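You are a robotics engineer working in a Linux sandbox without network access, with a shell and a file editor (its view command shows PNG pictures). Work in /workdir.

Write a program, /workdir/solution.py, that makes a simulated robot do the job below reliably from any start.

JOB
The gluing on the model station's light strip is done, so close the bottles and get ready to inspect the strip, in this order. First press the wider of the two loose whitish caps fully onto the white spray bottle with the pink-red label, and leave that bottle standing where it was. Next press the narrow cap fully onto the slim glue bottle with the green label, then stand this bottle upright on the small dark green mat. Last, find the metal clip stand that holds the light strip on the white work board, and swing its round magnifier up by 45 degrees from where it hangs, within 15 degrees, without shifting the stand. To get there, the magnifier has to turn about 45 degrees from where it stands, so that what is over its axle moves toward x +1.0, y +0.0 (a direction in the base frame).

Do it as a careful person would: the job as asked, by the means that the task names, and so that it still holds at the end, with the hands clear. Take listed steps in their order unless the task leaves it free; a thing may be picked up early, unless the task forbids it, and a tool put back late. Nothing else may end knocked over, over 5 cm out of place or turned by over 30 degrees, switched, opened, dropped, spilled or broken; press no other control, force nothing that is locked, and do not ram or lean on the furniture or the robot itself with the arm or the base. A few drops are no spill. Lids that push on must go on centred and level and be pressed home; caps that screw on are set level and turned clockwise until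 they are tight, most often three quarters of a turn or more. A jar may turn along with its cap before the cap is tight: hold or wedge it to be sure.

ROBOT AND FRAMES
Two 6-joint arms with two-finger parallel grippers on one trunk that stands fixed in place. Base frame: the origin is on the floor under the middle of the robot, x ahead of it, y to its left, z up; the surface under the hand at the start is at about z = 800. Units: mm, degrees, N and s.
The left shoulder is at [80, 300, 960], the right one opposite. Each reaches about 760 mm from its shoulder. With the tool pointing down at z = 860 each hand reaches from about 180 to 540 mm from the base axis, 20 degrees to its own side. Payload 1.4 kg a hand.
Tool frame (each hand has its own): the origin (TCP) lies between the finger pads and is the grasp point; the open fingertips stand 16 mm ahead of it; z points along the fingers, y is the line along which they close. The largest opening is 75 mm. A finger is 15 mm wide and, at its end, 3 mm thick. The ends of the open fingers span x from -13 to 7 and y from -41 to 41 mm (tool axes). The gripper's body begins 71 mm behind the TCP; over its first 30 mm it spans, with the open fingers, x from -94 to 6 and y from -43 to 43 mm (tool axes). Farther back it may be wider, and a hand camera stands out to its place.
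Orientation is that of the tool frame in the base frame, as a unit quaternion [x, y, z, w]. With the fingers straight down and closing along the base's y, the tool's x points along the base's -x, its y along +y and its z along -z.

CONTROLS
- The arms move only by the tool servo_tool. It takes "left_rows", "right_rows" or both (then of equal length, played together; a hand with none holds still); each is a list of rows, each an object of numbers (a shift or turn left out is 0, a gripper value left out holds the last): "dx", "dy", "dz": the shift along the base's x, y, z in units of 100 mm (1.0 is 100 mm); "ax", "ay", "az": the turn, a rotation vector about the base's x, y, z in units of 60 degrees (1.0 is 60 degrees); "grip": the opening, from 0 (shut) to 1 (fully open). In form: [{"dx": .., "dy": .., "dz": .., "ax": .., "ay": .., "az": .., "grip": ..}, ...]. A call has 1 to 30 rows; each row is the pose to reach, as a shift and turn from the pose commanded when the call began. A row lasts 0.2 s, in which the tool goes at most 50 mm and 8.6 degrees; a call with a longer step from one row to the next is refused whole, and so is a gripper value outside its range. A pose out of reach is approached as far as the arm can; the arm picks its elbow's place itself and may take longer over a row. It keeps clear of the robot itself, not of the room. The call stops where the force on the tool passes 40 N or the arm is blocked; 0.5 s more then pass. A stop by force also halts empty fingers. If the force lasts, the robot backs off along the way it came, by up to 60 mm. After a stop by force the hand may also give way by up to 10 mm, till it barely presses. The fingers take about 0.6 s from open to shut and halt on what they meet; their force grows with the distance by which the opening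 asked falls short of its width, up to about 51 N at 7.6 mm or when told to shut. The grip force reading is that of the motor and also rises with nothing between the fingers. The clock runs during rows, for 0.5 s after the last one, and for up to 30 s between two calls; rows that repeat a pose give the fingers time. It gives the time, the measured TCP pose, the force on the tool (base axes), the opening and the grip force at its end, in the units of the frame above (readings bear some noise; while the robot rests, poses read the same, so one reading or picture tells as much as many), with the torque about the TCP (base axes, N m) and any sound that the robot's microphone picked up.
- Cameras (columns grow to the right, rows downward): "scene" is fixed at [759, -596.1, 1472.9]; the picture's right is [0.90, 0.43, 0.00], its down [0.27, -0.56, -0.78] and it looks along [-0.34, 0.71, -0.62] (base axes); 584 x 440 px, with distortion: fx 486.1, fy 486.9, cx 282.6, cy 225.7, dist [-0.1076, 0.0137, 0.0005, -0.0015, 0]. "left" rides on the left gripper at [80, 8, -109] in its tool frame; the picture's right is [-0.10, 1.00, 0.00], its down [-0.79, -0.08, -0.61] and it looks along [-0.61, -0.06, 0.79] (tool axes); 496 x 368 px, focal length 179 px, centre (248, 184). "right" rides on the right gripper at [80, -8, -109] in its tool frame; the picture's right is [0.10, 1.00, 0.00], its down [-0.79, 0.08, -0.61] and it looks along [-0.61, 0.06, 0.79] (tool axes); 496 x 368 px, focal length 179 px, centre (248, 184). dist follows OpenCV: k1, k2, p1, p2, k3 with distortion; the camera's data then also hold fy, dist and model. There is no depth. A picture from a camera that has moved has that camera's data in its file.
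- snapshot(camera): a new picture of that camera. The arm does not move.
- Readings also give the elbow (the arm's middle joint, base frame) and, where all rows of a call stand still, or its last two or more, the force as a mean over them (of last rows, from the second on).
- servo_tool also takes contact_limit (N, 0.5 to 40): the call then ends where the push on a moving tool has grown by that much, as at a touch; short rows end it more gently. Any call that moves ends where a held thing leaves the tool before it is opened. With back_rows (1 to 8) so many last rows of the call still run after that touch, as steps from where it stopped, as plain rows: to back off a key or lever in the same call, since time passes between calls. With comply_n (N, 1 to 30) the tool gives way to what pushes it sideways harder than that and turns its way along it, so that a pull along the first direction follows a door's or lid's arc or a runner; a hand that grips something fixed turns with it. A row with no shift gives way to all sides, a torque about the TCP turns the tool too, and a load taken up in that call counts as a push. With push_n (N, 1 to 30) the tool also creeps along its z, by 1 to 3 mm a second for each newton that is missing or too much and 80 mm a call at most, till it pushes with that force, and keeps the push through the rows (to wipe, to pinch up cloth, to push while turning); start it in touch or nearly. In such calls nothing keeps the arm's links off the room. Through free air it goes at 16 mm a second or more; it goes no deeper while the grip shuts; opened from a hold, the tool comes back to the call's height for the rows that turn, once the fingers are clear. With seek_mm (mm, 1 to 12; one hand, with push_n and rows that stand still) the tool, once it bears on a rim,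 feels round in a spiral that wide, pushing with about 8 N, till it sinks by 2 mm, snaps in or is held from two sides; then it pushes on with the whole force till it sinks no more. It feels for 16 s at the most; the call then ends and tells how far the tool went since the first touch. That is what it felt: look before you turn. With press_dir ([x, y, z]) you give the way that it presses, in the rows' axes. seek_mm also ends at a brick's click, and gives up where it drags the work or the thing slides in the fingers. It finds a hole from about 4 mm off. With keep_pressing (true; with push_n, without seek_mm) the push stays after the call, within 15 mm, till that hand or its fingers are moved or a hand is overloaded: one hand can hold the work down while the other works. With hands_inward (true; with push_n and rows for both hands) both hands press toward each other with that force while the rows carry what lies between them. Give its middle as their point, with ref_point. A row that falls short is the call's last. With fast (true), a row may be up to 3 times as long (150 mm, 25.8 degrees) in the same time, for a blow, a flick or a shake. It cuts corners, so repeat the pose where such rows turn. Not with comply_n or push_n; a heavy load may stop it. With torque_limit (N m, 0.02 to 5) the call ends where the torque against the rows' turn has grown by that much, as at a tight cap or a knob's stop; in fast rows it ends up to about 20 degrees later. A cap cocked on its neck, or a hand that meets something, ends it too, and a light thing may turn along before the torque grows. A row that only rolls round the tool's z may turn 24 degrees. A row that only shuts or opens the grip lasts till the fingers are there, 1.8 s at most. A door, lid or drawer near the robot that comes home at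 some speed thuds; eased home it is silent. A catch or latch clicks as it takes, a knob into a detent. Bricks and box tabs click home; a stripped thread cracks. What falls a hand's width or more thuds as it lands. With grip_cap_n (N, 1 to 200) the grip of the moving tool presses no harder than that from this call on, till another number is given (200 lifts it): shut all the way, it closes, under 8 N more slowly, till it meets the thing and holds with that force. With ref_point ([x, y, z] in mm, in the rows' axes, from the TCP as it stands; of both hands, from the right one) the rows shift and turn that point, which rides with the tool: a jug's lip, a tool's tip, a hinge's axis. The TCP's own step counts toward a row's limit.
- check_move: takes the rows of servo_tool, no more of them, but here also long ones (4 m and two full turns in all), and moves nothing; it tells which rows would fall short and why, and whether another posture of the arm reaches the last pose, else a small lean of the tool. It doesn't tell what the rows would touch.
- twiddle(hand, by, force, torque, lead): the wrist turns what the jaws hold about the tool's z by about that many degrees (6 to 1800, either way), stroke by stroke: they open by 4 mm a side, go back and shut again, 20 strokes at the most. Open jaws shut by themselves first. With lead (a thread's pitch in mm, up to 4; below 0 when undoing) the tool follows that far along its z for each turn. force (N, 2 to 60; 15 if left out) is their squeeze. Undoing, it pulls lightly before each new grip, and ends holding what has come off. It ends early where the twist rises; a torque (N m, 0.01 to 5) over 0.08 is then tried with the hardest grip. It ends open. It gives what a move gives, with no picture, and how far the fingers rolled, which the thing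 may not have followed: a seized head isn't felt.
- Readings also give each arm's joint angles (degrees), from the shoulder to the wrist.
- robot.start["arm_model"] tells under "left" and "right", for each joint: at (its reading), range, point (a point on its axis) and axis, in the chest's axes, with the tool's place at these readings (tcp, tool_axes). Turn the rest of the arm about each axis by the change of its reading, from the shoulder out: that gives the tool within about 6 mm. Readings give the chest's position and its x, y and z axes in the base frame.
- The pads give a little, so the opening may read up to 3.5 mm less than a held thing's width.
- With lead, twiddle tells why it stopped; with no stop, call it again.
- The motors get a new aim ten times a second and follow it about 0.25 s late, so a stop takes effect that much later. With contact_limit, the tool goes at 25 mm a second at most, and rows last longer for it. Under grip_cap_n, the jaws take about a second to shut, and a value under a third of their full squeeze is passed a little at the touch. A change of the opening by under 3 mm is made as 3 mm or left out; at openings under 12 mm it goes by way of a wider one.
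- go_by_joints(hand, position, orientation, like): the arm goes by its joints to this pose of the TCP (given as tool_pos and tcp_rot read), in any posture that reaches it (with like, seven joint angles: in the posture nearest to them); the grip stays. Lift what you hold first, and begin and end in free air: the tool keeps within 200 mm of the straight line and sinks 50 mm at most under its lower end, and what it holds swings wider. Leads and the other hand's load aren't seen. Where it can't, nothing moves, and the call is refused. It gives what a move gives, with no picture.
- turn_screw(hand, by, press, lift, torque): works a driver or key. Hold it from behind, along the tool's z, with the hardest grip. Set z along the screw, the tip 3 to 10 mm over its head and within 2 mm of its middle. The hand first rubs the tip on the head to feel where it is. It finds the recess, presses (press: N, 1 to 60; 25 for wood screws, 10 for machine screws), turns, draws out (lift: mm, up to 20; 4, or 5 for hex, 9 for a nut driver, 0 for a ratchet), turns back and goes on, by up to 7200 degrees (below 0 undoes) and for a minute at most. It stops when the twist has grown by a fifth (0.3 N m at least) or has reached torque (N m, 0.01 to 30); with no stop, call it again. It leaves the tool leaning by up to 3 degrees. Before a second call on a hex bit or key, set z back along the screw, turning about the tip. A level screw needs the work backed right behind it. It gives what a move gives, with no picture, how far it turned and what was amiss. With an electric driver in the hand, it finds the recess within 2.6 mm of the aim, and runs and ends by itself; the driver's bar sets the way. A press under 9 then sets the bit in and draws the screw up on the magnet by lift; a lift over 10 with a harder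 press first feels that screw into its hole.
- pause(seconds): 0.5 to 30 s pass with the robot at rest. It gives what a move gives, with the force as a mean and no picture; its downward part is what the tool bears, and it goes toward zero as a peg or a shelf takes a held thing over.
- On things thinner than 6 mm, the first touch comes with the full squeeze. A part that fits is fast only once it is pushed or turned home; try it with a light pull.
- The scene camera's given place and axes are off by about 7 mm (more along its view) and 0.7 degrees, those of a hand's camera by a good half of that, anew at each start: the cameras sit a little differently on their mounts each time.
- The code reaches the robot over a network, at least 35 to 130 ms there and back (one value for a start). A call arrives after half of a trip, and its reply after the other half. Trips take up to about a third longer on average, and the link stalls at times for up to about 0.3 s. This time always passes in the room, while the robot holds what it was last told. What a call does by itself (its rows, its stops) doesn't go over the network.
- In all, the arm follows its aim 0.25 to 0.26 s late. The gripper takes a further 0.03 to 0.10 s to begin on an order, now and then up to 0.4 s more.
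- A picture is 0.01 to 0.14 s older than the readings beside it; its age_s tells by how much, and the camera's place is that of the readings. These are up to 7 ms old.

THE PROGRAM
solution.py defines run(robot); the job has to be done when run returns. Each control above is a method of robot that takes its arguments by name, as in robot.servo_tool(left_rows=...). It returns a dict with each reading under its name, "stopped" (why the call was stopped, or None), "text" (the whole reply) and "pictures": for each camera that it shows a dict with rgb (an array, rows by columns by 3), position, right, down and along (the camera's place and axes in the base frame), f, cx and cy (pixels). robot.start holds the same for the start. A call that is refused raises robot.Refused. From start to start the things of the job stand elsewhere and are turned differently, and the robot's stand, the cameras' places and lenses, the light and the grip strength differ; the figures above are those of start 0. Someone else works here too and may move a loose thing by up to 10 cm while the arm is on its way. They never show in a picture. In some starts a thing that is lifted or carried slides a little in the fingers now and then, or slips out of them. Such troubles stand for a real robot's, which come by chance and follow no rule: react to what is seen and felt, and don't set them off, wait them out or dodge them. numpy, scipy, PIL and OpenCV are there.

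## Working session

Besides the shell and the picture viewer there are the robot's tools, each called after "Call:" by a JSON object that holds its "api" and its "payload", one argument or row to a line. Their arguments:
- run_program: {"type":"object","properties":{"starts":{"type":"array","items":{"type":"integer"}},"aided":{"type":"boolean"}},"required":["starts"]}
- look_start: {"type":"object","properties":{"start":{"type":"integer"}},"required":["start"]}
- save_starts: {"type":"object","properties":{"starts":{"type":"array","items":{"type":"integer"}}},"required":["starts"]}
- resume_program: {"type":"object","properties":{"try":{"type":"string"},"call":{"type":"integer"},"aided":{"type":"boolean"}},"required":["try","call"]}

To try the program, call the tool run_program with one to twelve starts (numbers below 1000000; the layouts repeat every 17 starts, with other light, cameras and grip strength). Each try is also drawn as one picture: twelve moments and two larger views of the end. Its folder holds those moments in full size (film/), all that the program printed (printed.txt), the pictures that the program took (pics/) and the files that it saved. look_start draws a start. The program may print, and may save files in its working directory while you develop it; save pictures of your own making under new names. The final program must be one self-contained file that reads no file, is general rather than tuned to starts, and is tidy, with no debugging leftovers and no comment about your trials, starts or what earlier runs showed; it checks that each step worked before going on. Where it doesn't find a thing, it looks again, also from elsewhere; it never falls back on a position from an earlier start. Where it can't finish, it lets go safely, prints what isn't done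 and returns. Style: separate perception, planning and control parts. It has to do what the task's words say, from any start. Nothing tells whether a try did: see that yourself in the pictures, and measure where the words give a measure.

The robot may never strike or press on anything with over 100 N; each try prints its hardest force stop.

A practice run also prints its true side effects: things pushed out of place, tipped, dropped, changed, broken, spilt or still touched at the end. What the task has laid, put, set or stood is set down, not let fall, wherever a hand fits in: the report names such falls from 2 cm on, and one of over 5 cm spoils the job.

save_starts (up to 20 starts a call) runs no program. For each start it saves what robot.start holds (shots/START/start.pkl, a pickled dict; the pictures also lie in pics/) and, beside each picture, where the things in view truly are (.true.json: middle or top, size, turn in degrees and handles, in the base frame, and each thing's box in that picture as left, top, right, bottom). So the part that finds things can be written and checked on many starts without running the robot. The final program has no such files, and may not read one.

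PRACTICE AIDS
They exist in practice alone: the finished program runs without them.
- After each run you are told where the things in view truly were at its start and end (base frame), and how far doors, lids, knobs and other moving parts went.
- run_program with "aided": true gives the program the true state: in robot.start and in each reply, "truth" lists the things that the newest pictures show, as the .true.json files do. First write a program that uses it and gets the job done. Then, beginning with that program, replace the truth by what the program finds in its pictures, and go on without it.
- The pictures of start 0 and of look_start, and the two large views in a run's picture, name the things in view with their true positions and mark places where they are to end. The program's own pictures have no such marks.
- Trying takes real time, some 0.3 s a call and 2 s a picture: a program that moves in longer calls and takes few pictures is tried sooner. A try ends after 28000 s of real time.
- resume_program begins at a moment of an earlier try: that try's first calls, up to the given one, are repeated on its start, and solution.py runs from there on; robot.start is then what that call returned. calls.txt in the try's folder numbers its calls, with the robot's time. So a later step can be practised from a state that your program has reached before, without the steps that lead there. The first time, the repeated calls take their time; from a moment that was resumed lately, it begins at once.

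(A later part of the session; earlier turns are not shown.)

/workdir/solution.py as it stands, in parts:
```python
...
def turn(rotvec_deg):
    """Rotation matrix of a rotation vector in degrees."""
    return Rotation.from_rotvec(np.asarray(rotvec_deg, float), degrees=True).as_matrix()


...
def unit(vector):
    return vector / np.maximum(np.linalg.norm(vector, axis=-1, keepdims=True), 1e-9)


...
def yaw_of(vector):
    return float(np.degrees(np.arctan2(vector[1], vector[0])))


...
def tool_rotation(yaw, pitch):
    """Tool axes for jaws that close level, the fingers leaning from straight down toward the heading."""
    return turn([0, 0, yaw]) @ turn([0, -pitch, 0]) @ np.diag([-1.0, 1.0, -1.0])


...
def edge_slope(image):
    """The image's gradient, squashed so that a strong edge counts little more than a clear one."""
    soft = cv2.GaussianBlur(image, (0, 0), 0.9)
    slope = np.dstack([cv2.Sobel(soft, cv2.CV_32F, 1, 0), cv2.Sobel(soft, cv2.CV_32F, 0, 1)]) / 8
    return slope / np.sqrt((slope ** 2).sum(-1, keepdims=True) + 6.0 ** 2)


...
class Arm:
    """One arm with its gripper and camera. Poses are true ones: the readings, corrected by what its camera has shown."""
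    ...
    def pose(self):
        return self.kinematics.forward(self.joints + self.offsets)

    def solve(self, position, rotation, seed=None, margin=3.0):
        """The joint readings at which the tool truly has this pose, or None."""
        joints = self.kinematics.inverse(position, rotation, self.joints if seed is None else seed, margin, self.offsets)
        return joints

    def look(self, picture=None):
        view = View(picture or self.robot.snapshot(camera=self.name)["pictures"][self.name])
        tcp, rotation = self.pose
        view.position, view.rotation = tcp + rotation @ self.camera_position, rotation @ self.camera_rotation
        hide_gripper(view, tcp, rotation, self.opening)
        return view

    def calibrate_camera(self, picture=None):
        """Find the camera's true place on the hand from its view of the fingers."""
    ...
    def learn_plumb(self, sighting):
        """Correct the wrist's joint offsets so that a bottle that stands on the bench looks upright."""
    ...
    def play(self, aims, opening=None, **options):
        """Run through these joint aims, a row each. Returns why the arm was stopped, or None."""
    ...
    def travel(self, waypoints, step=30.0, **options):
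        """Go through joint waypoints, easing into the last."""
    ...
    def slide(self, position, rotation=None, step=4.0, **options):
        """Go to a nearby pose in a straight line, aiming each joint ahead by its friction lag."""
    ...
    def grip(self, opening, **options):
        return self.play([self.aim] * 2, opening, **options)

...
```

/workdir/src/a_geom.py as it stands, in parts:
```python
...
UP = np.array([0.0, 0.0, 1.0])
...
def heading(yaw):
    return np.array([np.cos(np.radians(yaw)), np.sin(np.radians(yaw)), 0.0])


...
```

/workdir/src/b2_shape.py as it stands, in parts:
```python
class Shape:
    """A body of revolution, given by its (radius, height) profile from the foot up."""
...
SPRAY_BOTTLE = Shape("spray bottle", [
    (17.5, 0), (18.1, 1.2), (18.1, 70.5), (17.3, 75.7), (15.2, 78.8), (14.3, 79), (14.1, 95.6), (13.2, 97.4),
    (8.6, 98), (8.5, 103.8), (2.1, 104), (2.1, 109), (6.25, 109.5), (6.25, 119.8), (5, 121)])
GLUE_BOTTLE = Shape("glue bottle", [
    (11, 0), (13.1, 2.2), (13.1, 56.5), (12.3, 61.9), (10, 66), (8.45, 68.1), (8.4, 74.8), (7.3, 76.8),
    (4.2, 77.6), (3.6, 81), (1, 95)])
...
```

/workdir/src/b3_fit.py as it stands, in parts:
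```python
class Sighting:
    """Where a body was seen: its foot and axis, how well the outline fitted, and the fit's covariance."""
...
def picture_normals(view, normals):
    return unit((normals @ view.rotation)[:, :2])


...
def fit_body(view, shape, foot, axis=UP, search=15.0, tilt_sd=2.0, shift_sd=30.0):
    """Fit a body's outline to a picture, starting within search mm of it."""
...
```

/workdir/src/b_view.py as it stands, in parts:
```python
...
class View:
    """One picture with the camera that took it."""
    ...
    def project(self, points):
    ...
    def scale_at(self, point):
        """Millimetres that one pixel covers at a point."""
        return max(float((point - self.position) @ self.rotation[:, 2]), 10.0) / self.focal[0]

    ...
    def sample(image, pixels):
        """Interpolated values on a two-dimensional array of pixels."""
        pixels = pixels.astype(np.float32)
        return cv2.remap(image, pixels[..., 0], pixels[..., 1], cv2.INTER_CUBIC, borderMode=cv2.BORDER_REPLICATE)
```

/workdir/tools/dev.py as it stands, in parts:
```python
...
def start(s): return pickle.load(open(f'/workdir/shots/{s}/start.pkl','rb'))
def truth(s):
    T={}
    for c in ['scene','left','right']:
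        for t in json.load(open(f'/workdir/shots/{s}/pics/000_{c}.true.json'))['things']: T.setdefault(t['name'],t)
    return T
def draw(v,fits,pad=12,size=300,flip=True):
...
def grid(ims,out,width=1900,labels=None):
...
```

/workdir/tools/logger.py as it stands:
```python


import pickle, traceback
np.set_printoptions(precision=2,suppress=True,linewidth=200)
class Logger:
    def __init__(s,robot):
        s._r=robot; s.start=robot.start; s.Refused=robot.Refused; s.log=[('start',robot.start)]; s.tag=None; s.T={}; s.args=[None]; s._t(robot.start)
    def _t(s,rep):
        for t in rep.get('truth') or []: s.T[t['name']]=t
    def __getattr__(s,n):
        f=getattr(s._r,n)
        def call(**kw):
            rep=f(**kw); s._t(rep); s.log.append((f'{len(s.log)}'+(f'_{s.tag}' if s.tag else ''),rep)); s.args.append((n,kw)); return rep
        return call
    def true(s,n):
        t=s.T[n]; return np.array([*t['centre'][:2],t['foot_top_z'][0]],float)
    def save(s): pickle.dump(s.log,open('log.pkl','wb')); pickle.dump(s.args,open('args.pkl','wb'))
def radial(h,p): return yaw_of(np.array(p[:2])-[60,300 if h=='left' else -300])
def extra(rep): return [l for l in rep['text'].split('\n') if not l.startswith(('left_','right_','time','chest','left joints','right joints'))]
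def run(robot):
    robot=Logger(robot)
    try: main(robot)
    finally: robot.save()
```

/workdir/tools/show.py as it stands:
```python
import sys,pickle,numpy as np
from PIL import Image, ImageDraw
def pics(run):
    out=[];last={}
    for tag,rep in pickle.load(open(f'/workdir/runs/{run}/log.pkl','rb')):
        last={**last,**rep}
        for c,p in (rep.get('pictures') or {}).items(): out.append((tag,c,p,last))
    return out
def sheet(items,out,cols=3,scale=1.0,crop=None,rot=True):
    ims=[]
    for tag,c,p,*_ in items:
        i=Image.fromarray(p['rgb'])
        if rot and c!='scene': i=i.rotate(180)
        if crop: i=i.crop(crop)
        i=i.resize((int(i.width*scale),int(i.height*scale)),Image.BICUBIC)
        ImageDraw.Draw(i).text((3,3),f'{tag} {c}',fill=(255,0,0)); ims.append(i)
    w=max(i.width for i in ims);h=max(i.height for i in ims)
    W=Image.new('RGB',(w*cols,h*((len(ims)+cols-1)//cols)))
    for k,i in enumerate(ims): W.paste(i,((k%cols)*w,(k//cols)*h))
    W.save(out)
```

View /workdir/view/a.png

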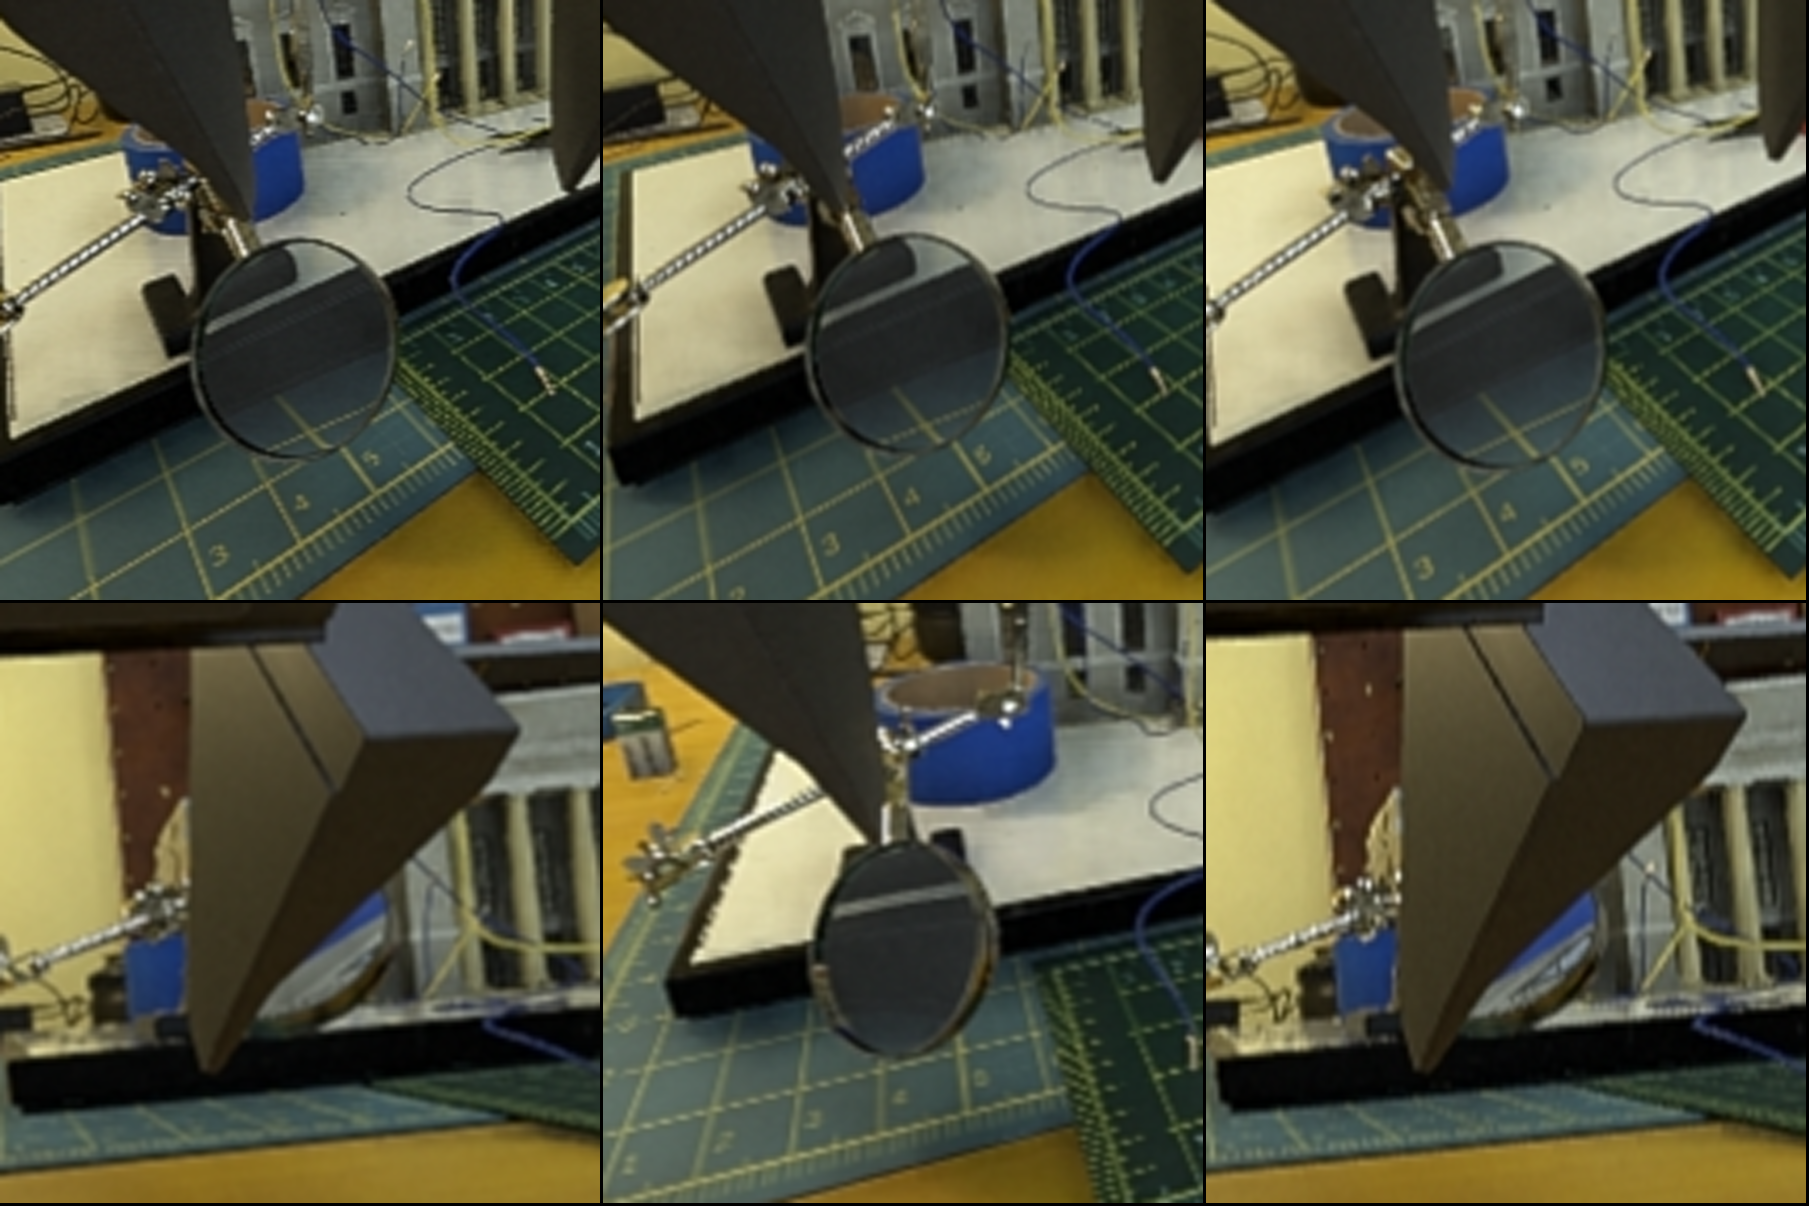

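```bash
cd /workdir; cat > tools/t8.py <<'EOF'
from dev import *
ims=[];lab=[]
for s in range(17):
    S=start(s);T=truth(s); m=np.array(T['magnifier']['centre'])
    v=View(S['pictures']['scene']); uv=v.project(m); r=int(95/v.scale_at(m))
    im=cv2.getRectSubPix(v.rgb,(2*r,2*r),tuple(uv.tolist())); ims.append(cv2.resize(im,(310,310),interpolation=cv2.INTER_CUBIC)); lab.append(s)
    print(s,m,T['magnifier']['pivot'],T['magnifier']['axis'],T['magnifier']['now'],v.position)
grid(ims,'view/a.png',labels=lab)
EOF
python tools/t8.py
```

```text
0 [669. 135. 856.] [738.0, 132.0, 881.0] [0.04, 1.0, 0.0] -0.2 [ 759.  -596.1 1472.9]
1 [619. 135. 856.] [688.0, 132.0, 881.0] [0.04, 1.0, 0.0] -0.2 [1015.5 -128.5 1520.5]
2 [569.  35. 856.] [638.0, 32.0, 881.0] [0.04, 1.0, 0.0] -0.2 [ 927.2 -390.1 1479.6]
3 [669.  35. 856.] [738.0, 32.0, 881.0] [0.04, 1.0, 0.0] -0.2 [ 784.9  481.  1620.2]
4 [669.  35. 856.] [738.0, 32.0, 881.0] [0.04, 1.0, 0.0] -0.2 [1179.5  523.5 1796. ]
5 [619.  85. 856.] [688.0, 82.0, 881.0] [0.04, 1.0, 0.0] -0.2 [ 996.6 -257.3 1497.6]
6 [619.  35. 856.] [688.0, 32.0, 881.0] [0.04, 1.0, 0.0] -0.2 [ 476.4  518.6 1666.3]
7 [669. 135. 856.] [738.0, 132.0, 881.0] [0.04, 1.0, 0.0] -0.2 [ 646.  -684.8 1919.8]
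8 [569.  85. 856.] [638.0, 82.0, 881.0] [0.04, 1.0, 0.0] -0.2 [ 871.6 -182.  1605.2]
9 [619.  85. 856.] [688.0, 82.0, 881.0] [0.04, 1.0, 0.0] -0.2 [ 754.7 -462.4 1578.1]
10 [569.  85. 856.] [638.0, 82.0, 881.0] [0.04, 1.0, 0.0] -0.2 [ 802.  -279.7 1621.7]
11 [669.  85. 856.] [738.0, 82.0, 881.0] [0.04, 1.0, 0.0] -0.2 [ 592.4  453.  1673.7]
12 [569. 135. 856.] [638.0, 132.0, 881.0] [0.04, 1.0, 0.0] -0.2 [1012.   158.8 1445.8]
13 [619. 135. 856.] [688.0, 132.0, 881.0] [0.04, 1.0, 0.0] -0.2 [ 837.9 -519.1 1451.6]
14 [619.  35. 856.] [688.0, 32.0, 881.0] [0.04, 1.0, 0.0] -0.2 [ 787.4  371.  1655.2]
15 [669.  85. 856.] [738.0, 82.0, 881.0] [0.04, 1.0, 0.0] -0.2 [ 756.3  354.  1679.6]
16 [669.  35. 856.] [738.0, 32.0, 881.0] [0.04, 1.0, 0.0] -0.2 [ 705.6  597.5 1534. ]
```

View /workdir/view/a.png

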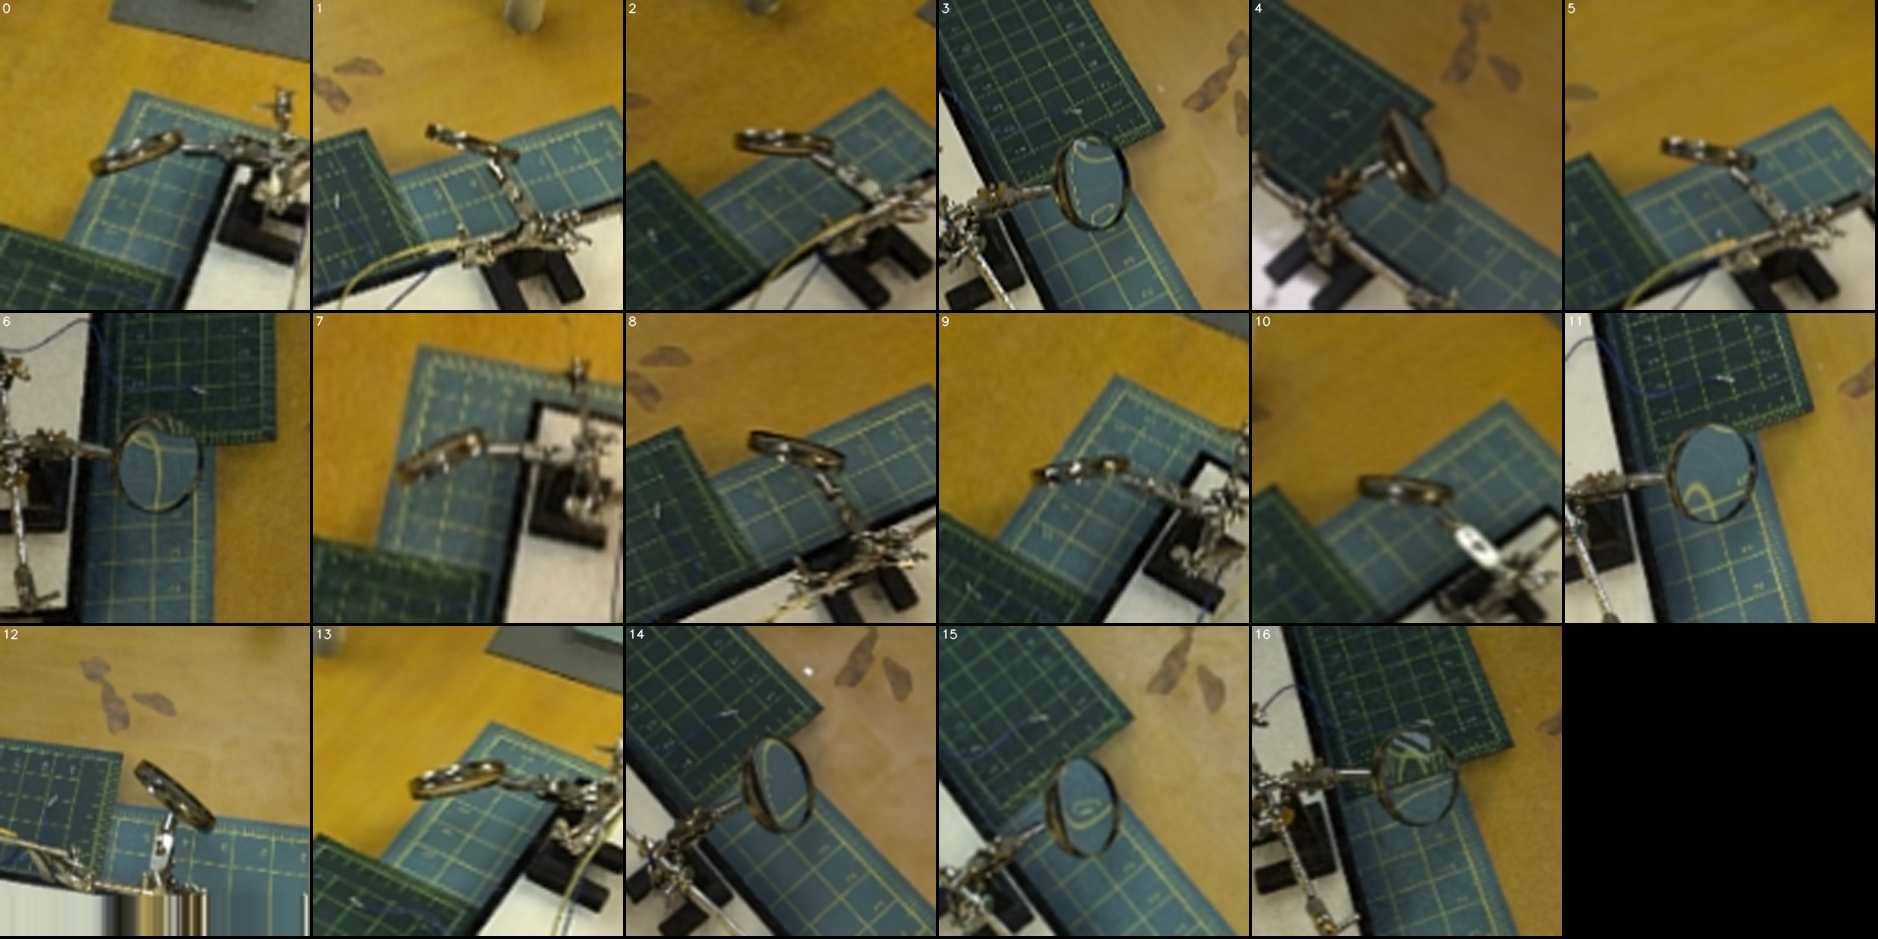

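```bash
cd /workdir; cat > tools/t9.py <<'EOF'
from dev import *
from scipy.optimize import minimize
V=[]
for s in range(17):
    S=start(s);T=truth(s); v=View(S['pictures']['scene']); pv=np.array(T['magnifier']['pivot'])
    # correct camera by bottles
    d=[]
    for n,sh in(('glue activator bottle',SPRAY_BOTTLE),('instant glue bottle',GLUE_BOTTLE)):
        foot=np.array([*T[n]['centre'][:2],800.]); f=fit_body(v,sh,foot,search=20,tilt_sd=0.3,shift_sd=10)
        if f.quality>0.5: d.append(v.project(f.middle)-v.project(foot+UP*sh.height/2))
    v.centre=v.centre+np.mean(d,0); V.append((v,pv,s))
for run,tags in(('003_start0',('mg1','mg2','mg4')),):
    for tag,c,p,last in pics(run):
        if tag in tags and c=='left': V.append((View(p),np.array([738,132,881.]),tag))
for v,_,_ in V:
    g=cv2.GaussianBlur(np.log(v.colour+25),(0,0),0.6); v.g=[np.dstack([cv2.Sobel(g[...,k],cv2.CV_32F,1,0),cv2.Sobel(g[...,k],cv2.CV_32F,0,1)])/8 for k in range(3)]
def outline(x,v,pv):
    n=heading(x[3])*np.cos(np.radians(x[4]))+UP*np.sin(np.radians(x[4])); sh=Shape('r',[(x[5],0),(x[5],x[6])])
    p,nn,_=sh.outline(pv+x[:3]-n*x[6]/2,n,v.position,2.0); return v.project(p),picture_normals(v,nn)
def score(x,v,pv,R):
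    uv,nn=outline(x,v,pv); sh=np.stack(np.meshgrid(*[np.arange(-R,R+.01,0.5)]*2),-1).reshape(-1,2)
    P=uv[None]+sh[:,None]; sc=0
    for g in v.g: sc=sc+np.tanh((View.sample(g,P)*nn).sum(-1)*8)
    sc=sc.mean(1)/3; k=sc.argmax(); return sc[k],sh[k]
x=np.array([-71,2,-35,149,35,28,8.])
def cost(y):
    x[3:]=y; return -np.mean([score(x,v,pv,6 if isinstance(s,int) else 14)[0] for v,pv,s in V[:17]])
r=minimize(cost,x[3:].copy(),method='Nelder-Mead',options=dict(maxfev=90,initial_simplex=np.vstack([x[3:],x[3:]+np.diag([4,4,1.5,2])]))); x[3:]=r.x; print(r.x,r.fun)
for it in range(2):
    A=[];b=[]
    for v,pv,s in V[:17]:
        sc,sh=score(x,v,pv,6); c=pv+x[:3]; J=(v.project(c+np.eye(3))-v.project(c)).T; A.append(J); b.append(sh)
    A=np.vstack(A);b=np.concatenate(b); d=np.linalg.lstsq(A,b,rcond=None)[0]; x[:3]+=d; print(x,np.std(b-A@d))
ims=[]
for v,pv,s in V:
    sc,sh=score(x,v,pv,6 if isinstance(s,int) else 22); f=Sighting(None,[0,0,0]); f.uv=outline(x,v,pv)[0]+sh; f.w=np.ones(len(f.uv)); ims.append(draw(v,[f],size=270)); print(s,'%.2f'%sc,sh,end='; ')
grid(ims,'view/a.png')
print(start(0)['arm_model']['left']['range'])
EOF
time python tools/t9.py
```

```text
[139.8   35.44  30.42   8.46] -0.657492605666018
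[-71.1    3.27 -27.41 139.8   35.44  30.42   8.46] 1.0515900679303938
[-71.02   3.17 -27.4  139.8   35.44  30.42   8.46] 1.0249656647918326
0 0.73 [-0.5  1. ]; 1 0.77 [-0.5 -1.5]; 2 0.79 [1. 0.]; 3 0.68 [1. 0.]; 4 0.58 [ 0.5 -0.5]; 5 0.78 [-1.  0.]; 6 0.28 [ 0.5 -1. ]; 7 0.63 [-0.5 -0.5]; 8 0.84 [ 0.5 -1. ]; 9 0.66 [0.  0.5]; 10 0.73 [0.  0.5]; 11 0.37 [-3.5  2.5]; 12 0.89 [-1.  0.]; 13 0.68 [-0.5 -1. ]; 14 0.58 [ 0.  -1.5]; 15 0.66 [1.  1.5]; 16 0.42 [-0.5  0.5]; mg1 0.43 [-2.  -3.5]; mg2 0.56 [-2.5 -8.5]; mg4 0.59 [  0.5 -11.5]; [[-148.0, 173.0], [-88.0, 118.0], [0.0, 0.0], [2.0, 175.0], [-88.0, 88.0], [2.0, 178.0], [-118.0, 118.0]]
real	0m13.245s
user	0m12.940s
sys	0m0.417s
```

View /workdir/view/a.png

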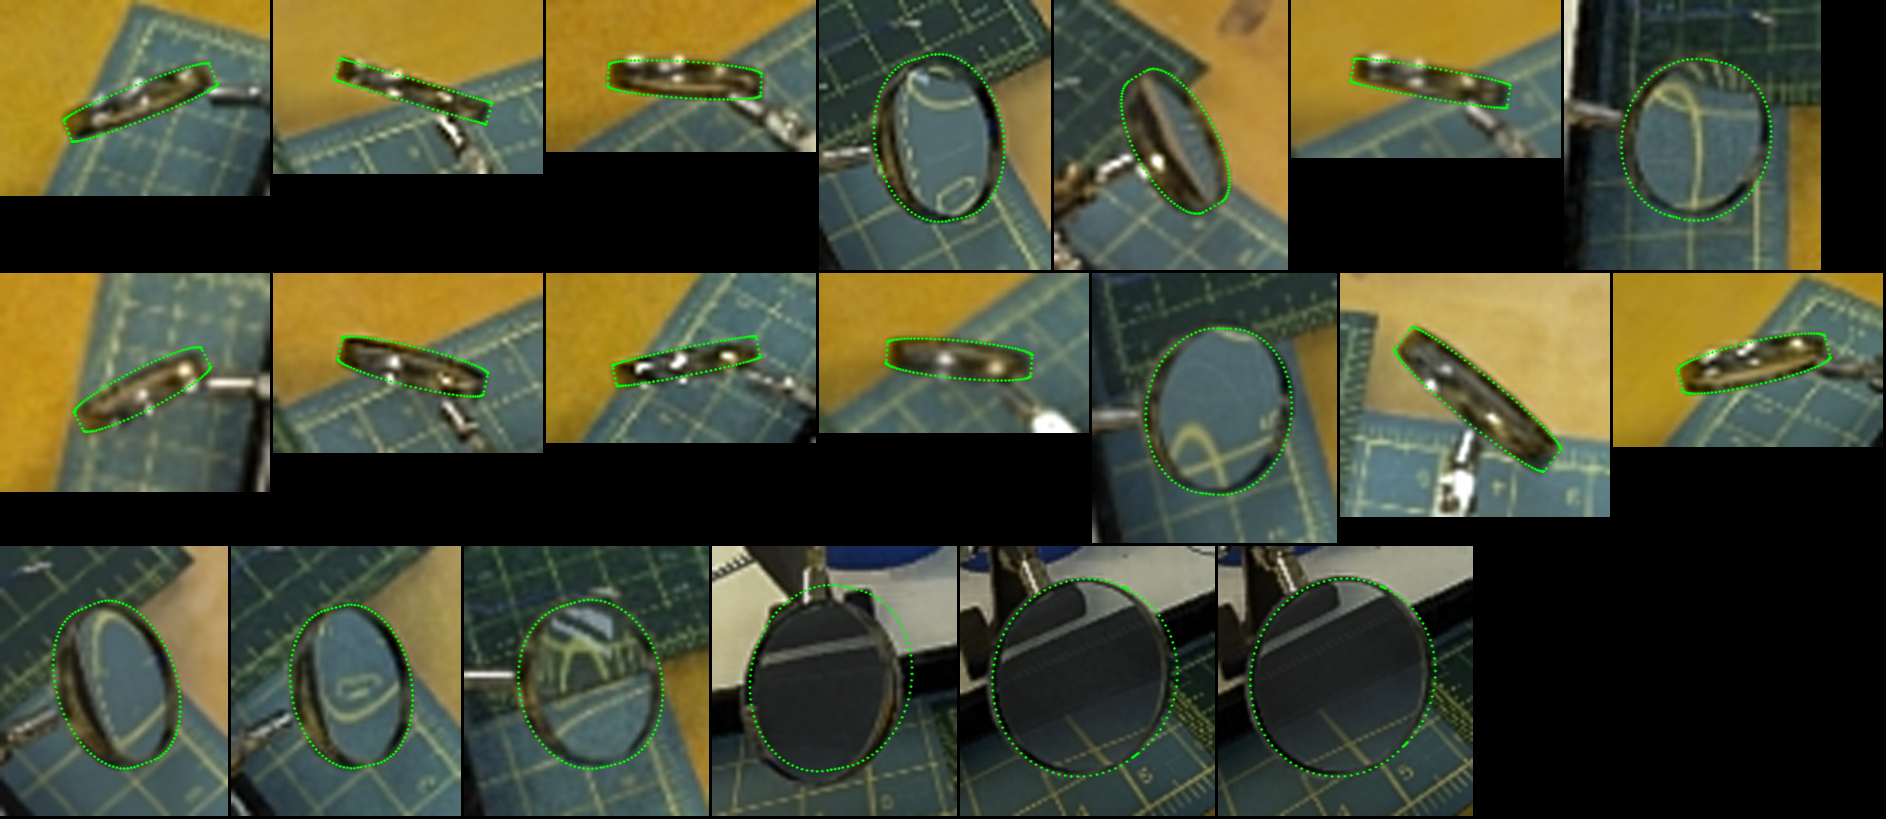

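```bash
cd /workdir; cat > tools/e8.py <<'EOF'
import copy
RING=Shape('ring',[(29.9,0),(29.9,8)])
NRM=heading(140)*np.cos(np.radians(35))+UP*np.sin(np.radians(35)); HINGE=unit(np.array([0.04,1,0]))
def see_ring(v,c,n,search):
    w=copy.copy(v); w.pale=cv2.GaussianBlur(-45*np.log(v.colour.mean(-1)+10),(0,0),0.6); w.slope=edge_slope(w.pale)
    return fit_body(w,RING,c-4*n,n,search=search,tilt_sd=2.0)
def main(robot):
    a=Arm(robot,'left'); a.calibrate_camera(robot.start['pictures']['left'])
    bt=robot.true('instant glue bottle'); BS=GLUE_BOTTLE
    a.travel([a.solve(a.pose[0]+[0,0,90],tool_rotation(0,20)),a.solve(bt+[0,0,BS.height+45],tool_rotation(radial('left',bt),45))])
    pic=robot.snapshot(camera=a.name)['pictures'][a.name]
    f=fit_body(a.look(pic),BS,bt,search=25); a.learn_plumb(f); print(a.offsets,f.quality)
    c=np.array(robot.T['magnifier']['centre']); arm=c-robot.T['magnifier']['pivot']
    def st(tag):
        T=robot.T; s=T['helping-hands stand']
        print(tag,len(robot.log)-1,'tcp',a.pose[0],'w',a.opening,a.reply['left_finger_force'],'F',a.reply.get('left_mean force',a.force),extra(a.reply),'ang',T['magnifier']['now'],T['magnifier']['centre'],'stand',s['centre'],s['yaw'],s['tilt'],T['stand cross bar']['now'])
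    R=tool_rotation(-40,58); z=R[:,2]
    a.travel([a.solve(c-z*70+UP*50,R),a.solve(c-z*60,R)])
    for d in (35,20,-2):
        robot.tag=f'd{d}'; f=see_ring(a.look(),c,NRM,20); c=f.middle; print('ring',c,f.axis,f.quality,f.seen,(c-a.pose[0])@R)
        a.slide(c-z*d+R[:,0]*3,R); st('near')
    robot.tag='at'; f=see_ring(a.look(),c,NRM,5); c=f.middle; print('ring',c,f.axis,f.quality,f.seen,(c-a.pose[0])@R)
    a.grip(0,grip_cap_n=GRIP); a.look(); st('gripped')
    p0,R0=a.pose; rel=(c-p0)@R0; pivot=c-arm; g0=R0[:,1]
    for th in (5,10,15,20,30,40,45):
        M=turn(HINGE*th); g=M@g0; cc=pivot+M@arm
        for pitch in range(58,90,2):
            zz=tool_rotation(yaw_of(g)-90,pitch)[:,2]
            ax=unit(np.cross(UP,g)); zz=turn(g*(90-pitch))@(-ax); Rn=np.array([np.cross(g,zz),g,zz]).T
            if a.solve(cc-Rn@rel,Rn) is not None: break
        r=a.slide(cc-Rn@rel,Rn,step=3); a.play([a.aim]*3); robot.tag=f't{th}'; a.look(); print(th,pitch,r,'goal',cc-Rn@rel); st('  ')
    a.grip(75); a.look(); st('open'); a.slide(a.pose[0]-a.pose[1][:,2]*50); a.look(); robot.snapshot(camera='scene'); st('back')
GRIP=6
EOF
cat src/*.py tools/logger.py tools/e8.py > solution.py
python - <<'EOF'
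import sys; sys.path.insert(0,'tools')
from dev import *
class R: start=start(0)
a=Arm(R,'left')
for c in ([669,135,856],[669,35,856],[663,135,912],[663,35,912]):
    for yaw in (-20,-30,-40):
        print(c,yaw,[p for p in range(30,91,5) if a.solve(np.array(c,float),tool_rotation(yaw,p)) is not None])
EOF
```

```text
[669, 135, 856] -20 [40, 45, 50, 55, 60, 65, 70, 75, 80, 85, 90]
[669, 135, 856] -30 [40, 45, 50, 55, 60, 65, 70, 75, 80, 85, 90]
[669, 135, 856] -40 [40, 45, 50, 55, 60, 65, 70, 75, 80, 85, 90]
[669, 35, 856] -20 [45, 50, 55, 60, 65, 70, 75, 80, 85, 90]
[669, 35, 856] -30 [45, 50, 55, 60, 65, 70, 75, 80, 85, 90]
[669, 35, 856] -40 [50, 55, 60, 65, 70, 75, 80, 85, 90]
[663, 135, 912] -20 [40, 45, 50, 55, 60, 65, 70, 75, 80, 85, 90]
[663, 135, 912] -30 [40, 45, 50, 55, 60, 65, 70, 75, 80, 85, 90]
[663, 135, 912] -40 [45, 50, 55, 60, 65, 70, 75, 80, 85, 90]
[663, 35, 912] -20 [50, 55, 60, 65, 70, 75, 80, 85, 90]
[663, 35, 912] -30 [50, 55, 60, 65, 70, 75, 80, 85, 90]
[663, 35, 912] -40 [50, 55, 60, 65, 70, 75, 80, 85, 90]
```

Call:
{"api": "run_program", "payload": {
  "starts": [0],
  "aided": true
}}

```text
start 0: the program ran to its end; ended at 43 s after 38 calls; force stops 0; side effects: none; picture: runs/010_start0/film.png
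truly, at the start (base frame, mm): glue activator bottle middle [414.0, -14.0, 852.0], turned -167.0 degrees; instant glue bottle middle [475.0, 125.0, 847.0], turned 54.0 degrees; small craft mat middle [654.0, -22.0, 803.0], turned -90.0 degrees; magnifier middle [669.0, 135.0, 856.0], turned to -0.2 degrees (shut -5.0, open 95.0); glue cap middle [490.0, 230.0, 811.0], turned -90.0 degrees; spray cap middle [500.0, -110.0, 814.0], turned -90.0 degrees; activator spray button middle [414.0, -14.0, 915.0], slid to -0.0 (shut 0.0, open 5.0); notched model roof middle [670.0, 400.0, 810.0], turned -84.0 degrees; spare-clamp wing nut middle [739.0, 219.0, 863.0], turned to -0.0 degrees (shut -180.0, open 90.0); model entrance steps middle [630.0, 560.0, 806.0], turned -86.0 degrees; magnifier wing nut middle [725.0, 131.0, 886.0], turned to 0.0 degrees (shut -180.0, open 90.0); model wall panel middle [510.0, -650.0, 801.0], turned -90.0 degrees; stand cross bar middle [750.0, 147.0, 876.0], turned to -0.0 degrees (shut -60.0, open 60.0); helping-hands stand middle [750.0, 136.0, 851.0], turned -91.0 degrees; green circuit board middle [725.0, 502.0, 801.0], turned -98.0 degrees; pliers handle middle [744.0, -114.0, 828.0], turned to 34.0 degrees (shut 0.0, open 50.0)
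truly, at the end (base frame, mm): glue activator bottle middle [414.0, -14.0, 852.0], turned -167.0 degrees; instant glue bottle middle [475.0, 125.0, 847.0], turned 54.0 degrees; small craft mat middle [654.0, -22.0, 803.0], turned -90.0 degrees; magnifier middle [669.0, 135.0, 856.0], turned to -0.2 degrees (shut -5.0, open 95.0); magnifier wing nut middle [725.0, 131.0, 886.0], turned to 0.0 degrees (shut -180.0, open 90.0); spare clamp pin middle [729.0, 219.0, 851.0], turned to -0.0 degrees (shut -50.0, open 50.0); spare-clamp wing nut middle [739.0, 219.0, 863.0], turned to -0.0 degrees (shut -180.0, open 90.0); stand cross bar middle [750.0, 147.0, 876.0], turned to -0.0 degrees (shut -60.0, open 60.0); helping-hands stand middle [750.0, 136.0, 851.0], turned -91.0 degrees; clip wing nut middle [747.0, 87.0, 895.0], turned to 0.0 degrees (shut -180.0, open 90.0); glue cap middle [490.0, 230.0, 811.0], turned -90.0 degrees; clip arm middle [764.0, 76.0, 921.0], turned to -0.0 degrees (shut -60.0, open 60.0); crocodile clip middle [774.0, 74.0, 927.0], turned to -0.1 degrees (shut 0.0, open 26.0); wired light strip middle [776.0, 68.0, 947.0], turned -97.0 degrees; spray cap middle [500.0, -110.0, 814.0], turned -90.0 degrees; notched model roof middle [670.0, 400.0, 810.0], turned -84.0 degrees
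truly, parts that move: magnifier turns from -5 (shut) to 95 (open) degrees: -0.2 at the start, -0.2 to -0.2 on the way, -0.2 at the end; activator spray button slides from 0 (shut) to 5 (open) mm: -0 at the start, -0 to -0 on the way, -0 at the end; spare-clamp wing nut turns from -180 (shut) to 90 (open) degrees: -0 at the start, -0 to -0 on the way, -0 at the end; magnifier wing nut turns from -180 (shut) to 90 (open) degrees: 0 at the start, 0 to 0 on the way, 0 at the end; stand cross bar turns from -60 (shut) to 60 (open) degrees: -0 at the start, -0 to -0 on the way, -0 at the end; pliers handle turns from 0 (shut) to 50 (open) degrees: 34 at the start, 34 to 34 on the way, 34 at the end; clip wing nut turns from -180 (shut) to 90 (open) degrees: 0 at the start, 0 to 0 on the way, 0 at the end; clip arm turns from -60 (shut) to 60 (open) degrees: -0 at the start, -0 to -0 on the way, -0 at the end
1.09] 0.9175529077345915
ring [661.65 147.64 848.3 ] [-0.6   0.61  0.52] 0.3040996153808526 1.0 [21.17  1.78 57.74]
near 5 tcp [638.9  167.82 868.14] w 75.0 0.1 F [-2.2  0.9  1.1] [] ang -0.2 [669.0, 135.0, 856.0] stand [750.0, 136.0, 851.0] -91.0 0 -0.0
ring [654.68 160.28 848.46] [-0.52  0.56  0.65] 0.34160908407137464 1.0 [ 7.71  4.36 24.79]
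near 7 tcp [641.88 173.26 859.11] w 75.0 0.1 F [-6.  -0.5  0.5] [] ang -0.2 [669.0, 135.0, 856.0] stand [750.0, 136.0, 851.0] -91.0 0 -0.0
ring [651.32 170.36 847.54] [-0.59  0.51  0.62] 0.35558040510791467 1.0 [ 4.99  3.84 13.84]
near 9 tcp [649.51 169.84 843.67] w 75.0 0.1 F [-6.3  1.4  0.6] [] ang -0.2 [669.0, 135.0, 856.0] stand [750.0, 136.0, 851.0] -91.0 0 -0.0
ring [652.13 168.65 842.64] [-0.58  0.61  0.54] 0.29979093979645743 1.0 [-0.6   0.77  2.9 ]
gripped 12 tcp [652.5  170.05 846.5 ] w 0.0 0.1 F [-4.67, 0.49, 0.98] [] ang -0.2 [669.0, 135.0, 856.0] stand [750.0, 136.0, 851.0] -91.0 0 -0.0
5 58 None goal [650.71 170.28 852.54]
   15 tcp [649.96 170.92 850.18] w 0.0 0.1 F [-1.53, -0.02, -1.82] [] ang -0.2 [669.0, 135.0, 856.0] stand [750.0, 136.0, 851.0] -91.0 0 -0.0
10 58 None goal [649.45 170.49 858.71]
   18 tcp [648.7  171.59 856.69] w 0.0 0.1 F [-0.95, -0.49, -1.47] [] ang -0.2 [669.0, 135.0, 856.0] stand [750.0, 136.0, 851.0] -91.0 0 -0.0
15 58 None goal [648.73 170.68 864.97]
   21 tcp [648.02 171.97 863.23] w 0.0 0.1 F [0.47, -0.5, -1.74] [] ang -0.2 [669.0, 135.0, 856.0] stand [750.0, 136.0, 851.0] -91.0 0 -0.0
20 58 None goal [648.56 170.84 871.27]
   24 tcp [648.53 171.44 871.48] w 0.0 0.0 F [-1.72, -0.09, -1.33] [] ang -0.2 [669.0, 135.0, 856.0] stand [750.0, 136.0, 851.0] -91.0 0 -0.0
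30 58 None goal [649.82 171.1  883.8 ]
   27 tcp [649.23 171.57 883.35] w 0.0 0.0 F [-6.29, -0.46, 0.29] [] ang -0.2 [669.0, 135.0, 856.0] stand [750.0, 136.0, 851.0] -91.0 0 -0.0
40 58 None goal [653.18 171.26 895.92]
   30 tcp [653.29 171.24 895.55] w 0.0 0.0 F [-5.83, -0.28, 0.2] [] ang -0.2 [669.0, 135.0, 856.0] stand [750.0, 136.0, 851.0] -91.0 0 -0.0
45 58 None goal [655.62 171.3  901.71]
   33 tcp [656.66 171.51 902.14] w 0.0 0.0 F [-3.32, -0.03, -0.31] [] ang -0.2 [669.0, 135.0, 856.0] stand [750.0, 136.0, 851.0] -91.0 0 -0.0
open 35 tcp [656.55 171.41 902.54] w 75.0 0.0 F [-5.02, -0.28, -0.12] [] ang -0.2 [669.0, 135.0, 856.0] stand [750.0, 136.0, 851.0] -91.0 0 -0.0
back 38 tcp [626.06 203.58 921.2 ] w 75.0 0.0 F [ 5.2 -1.4 -1.4] [] ang -0.2 [669.0, 135.0, 856.0] stand [750.0, 136.0, 851.0] -91.0 0 -0.0
```

```bash
cd /workdir; cat > tools/t7.py <<'EOF'
from dev import *
P=pics('010_start0')
sheet(P[4:10],'view/a.png',cols=3,scale=2.3,crop=(110,80,380,290))
EOF
python tools/t7.py; head -3 runs/010_start0/printed.txt
```

```text
[ 0.    0.    0.   -0.76  1.08 -1.09] 0.9175529077345915
ring [661.65 147.64 848.3 ] [-0.6   0.61  0.52] 0.3040996153808526 1.0 [21.17  1.78 57.74]
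near 5 tcp [638.9  167.82 868.14] w 75.0 0.1 F [-2.2  0.9  1.1] [] ang -0.2 [669.0, 135.0, 856.0] stand [750.0, 136.0, 851.0] -91.0 0 -0.0
```

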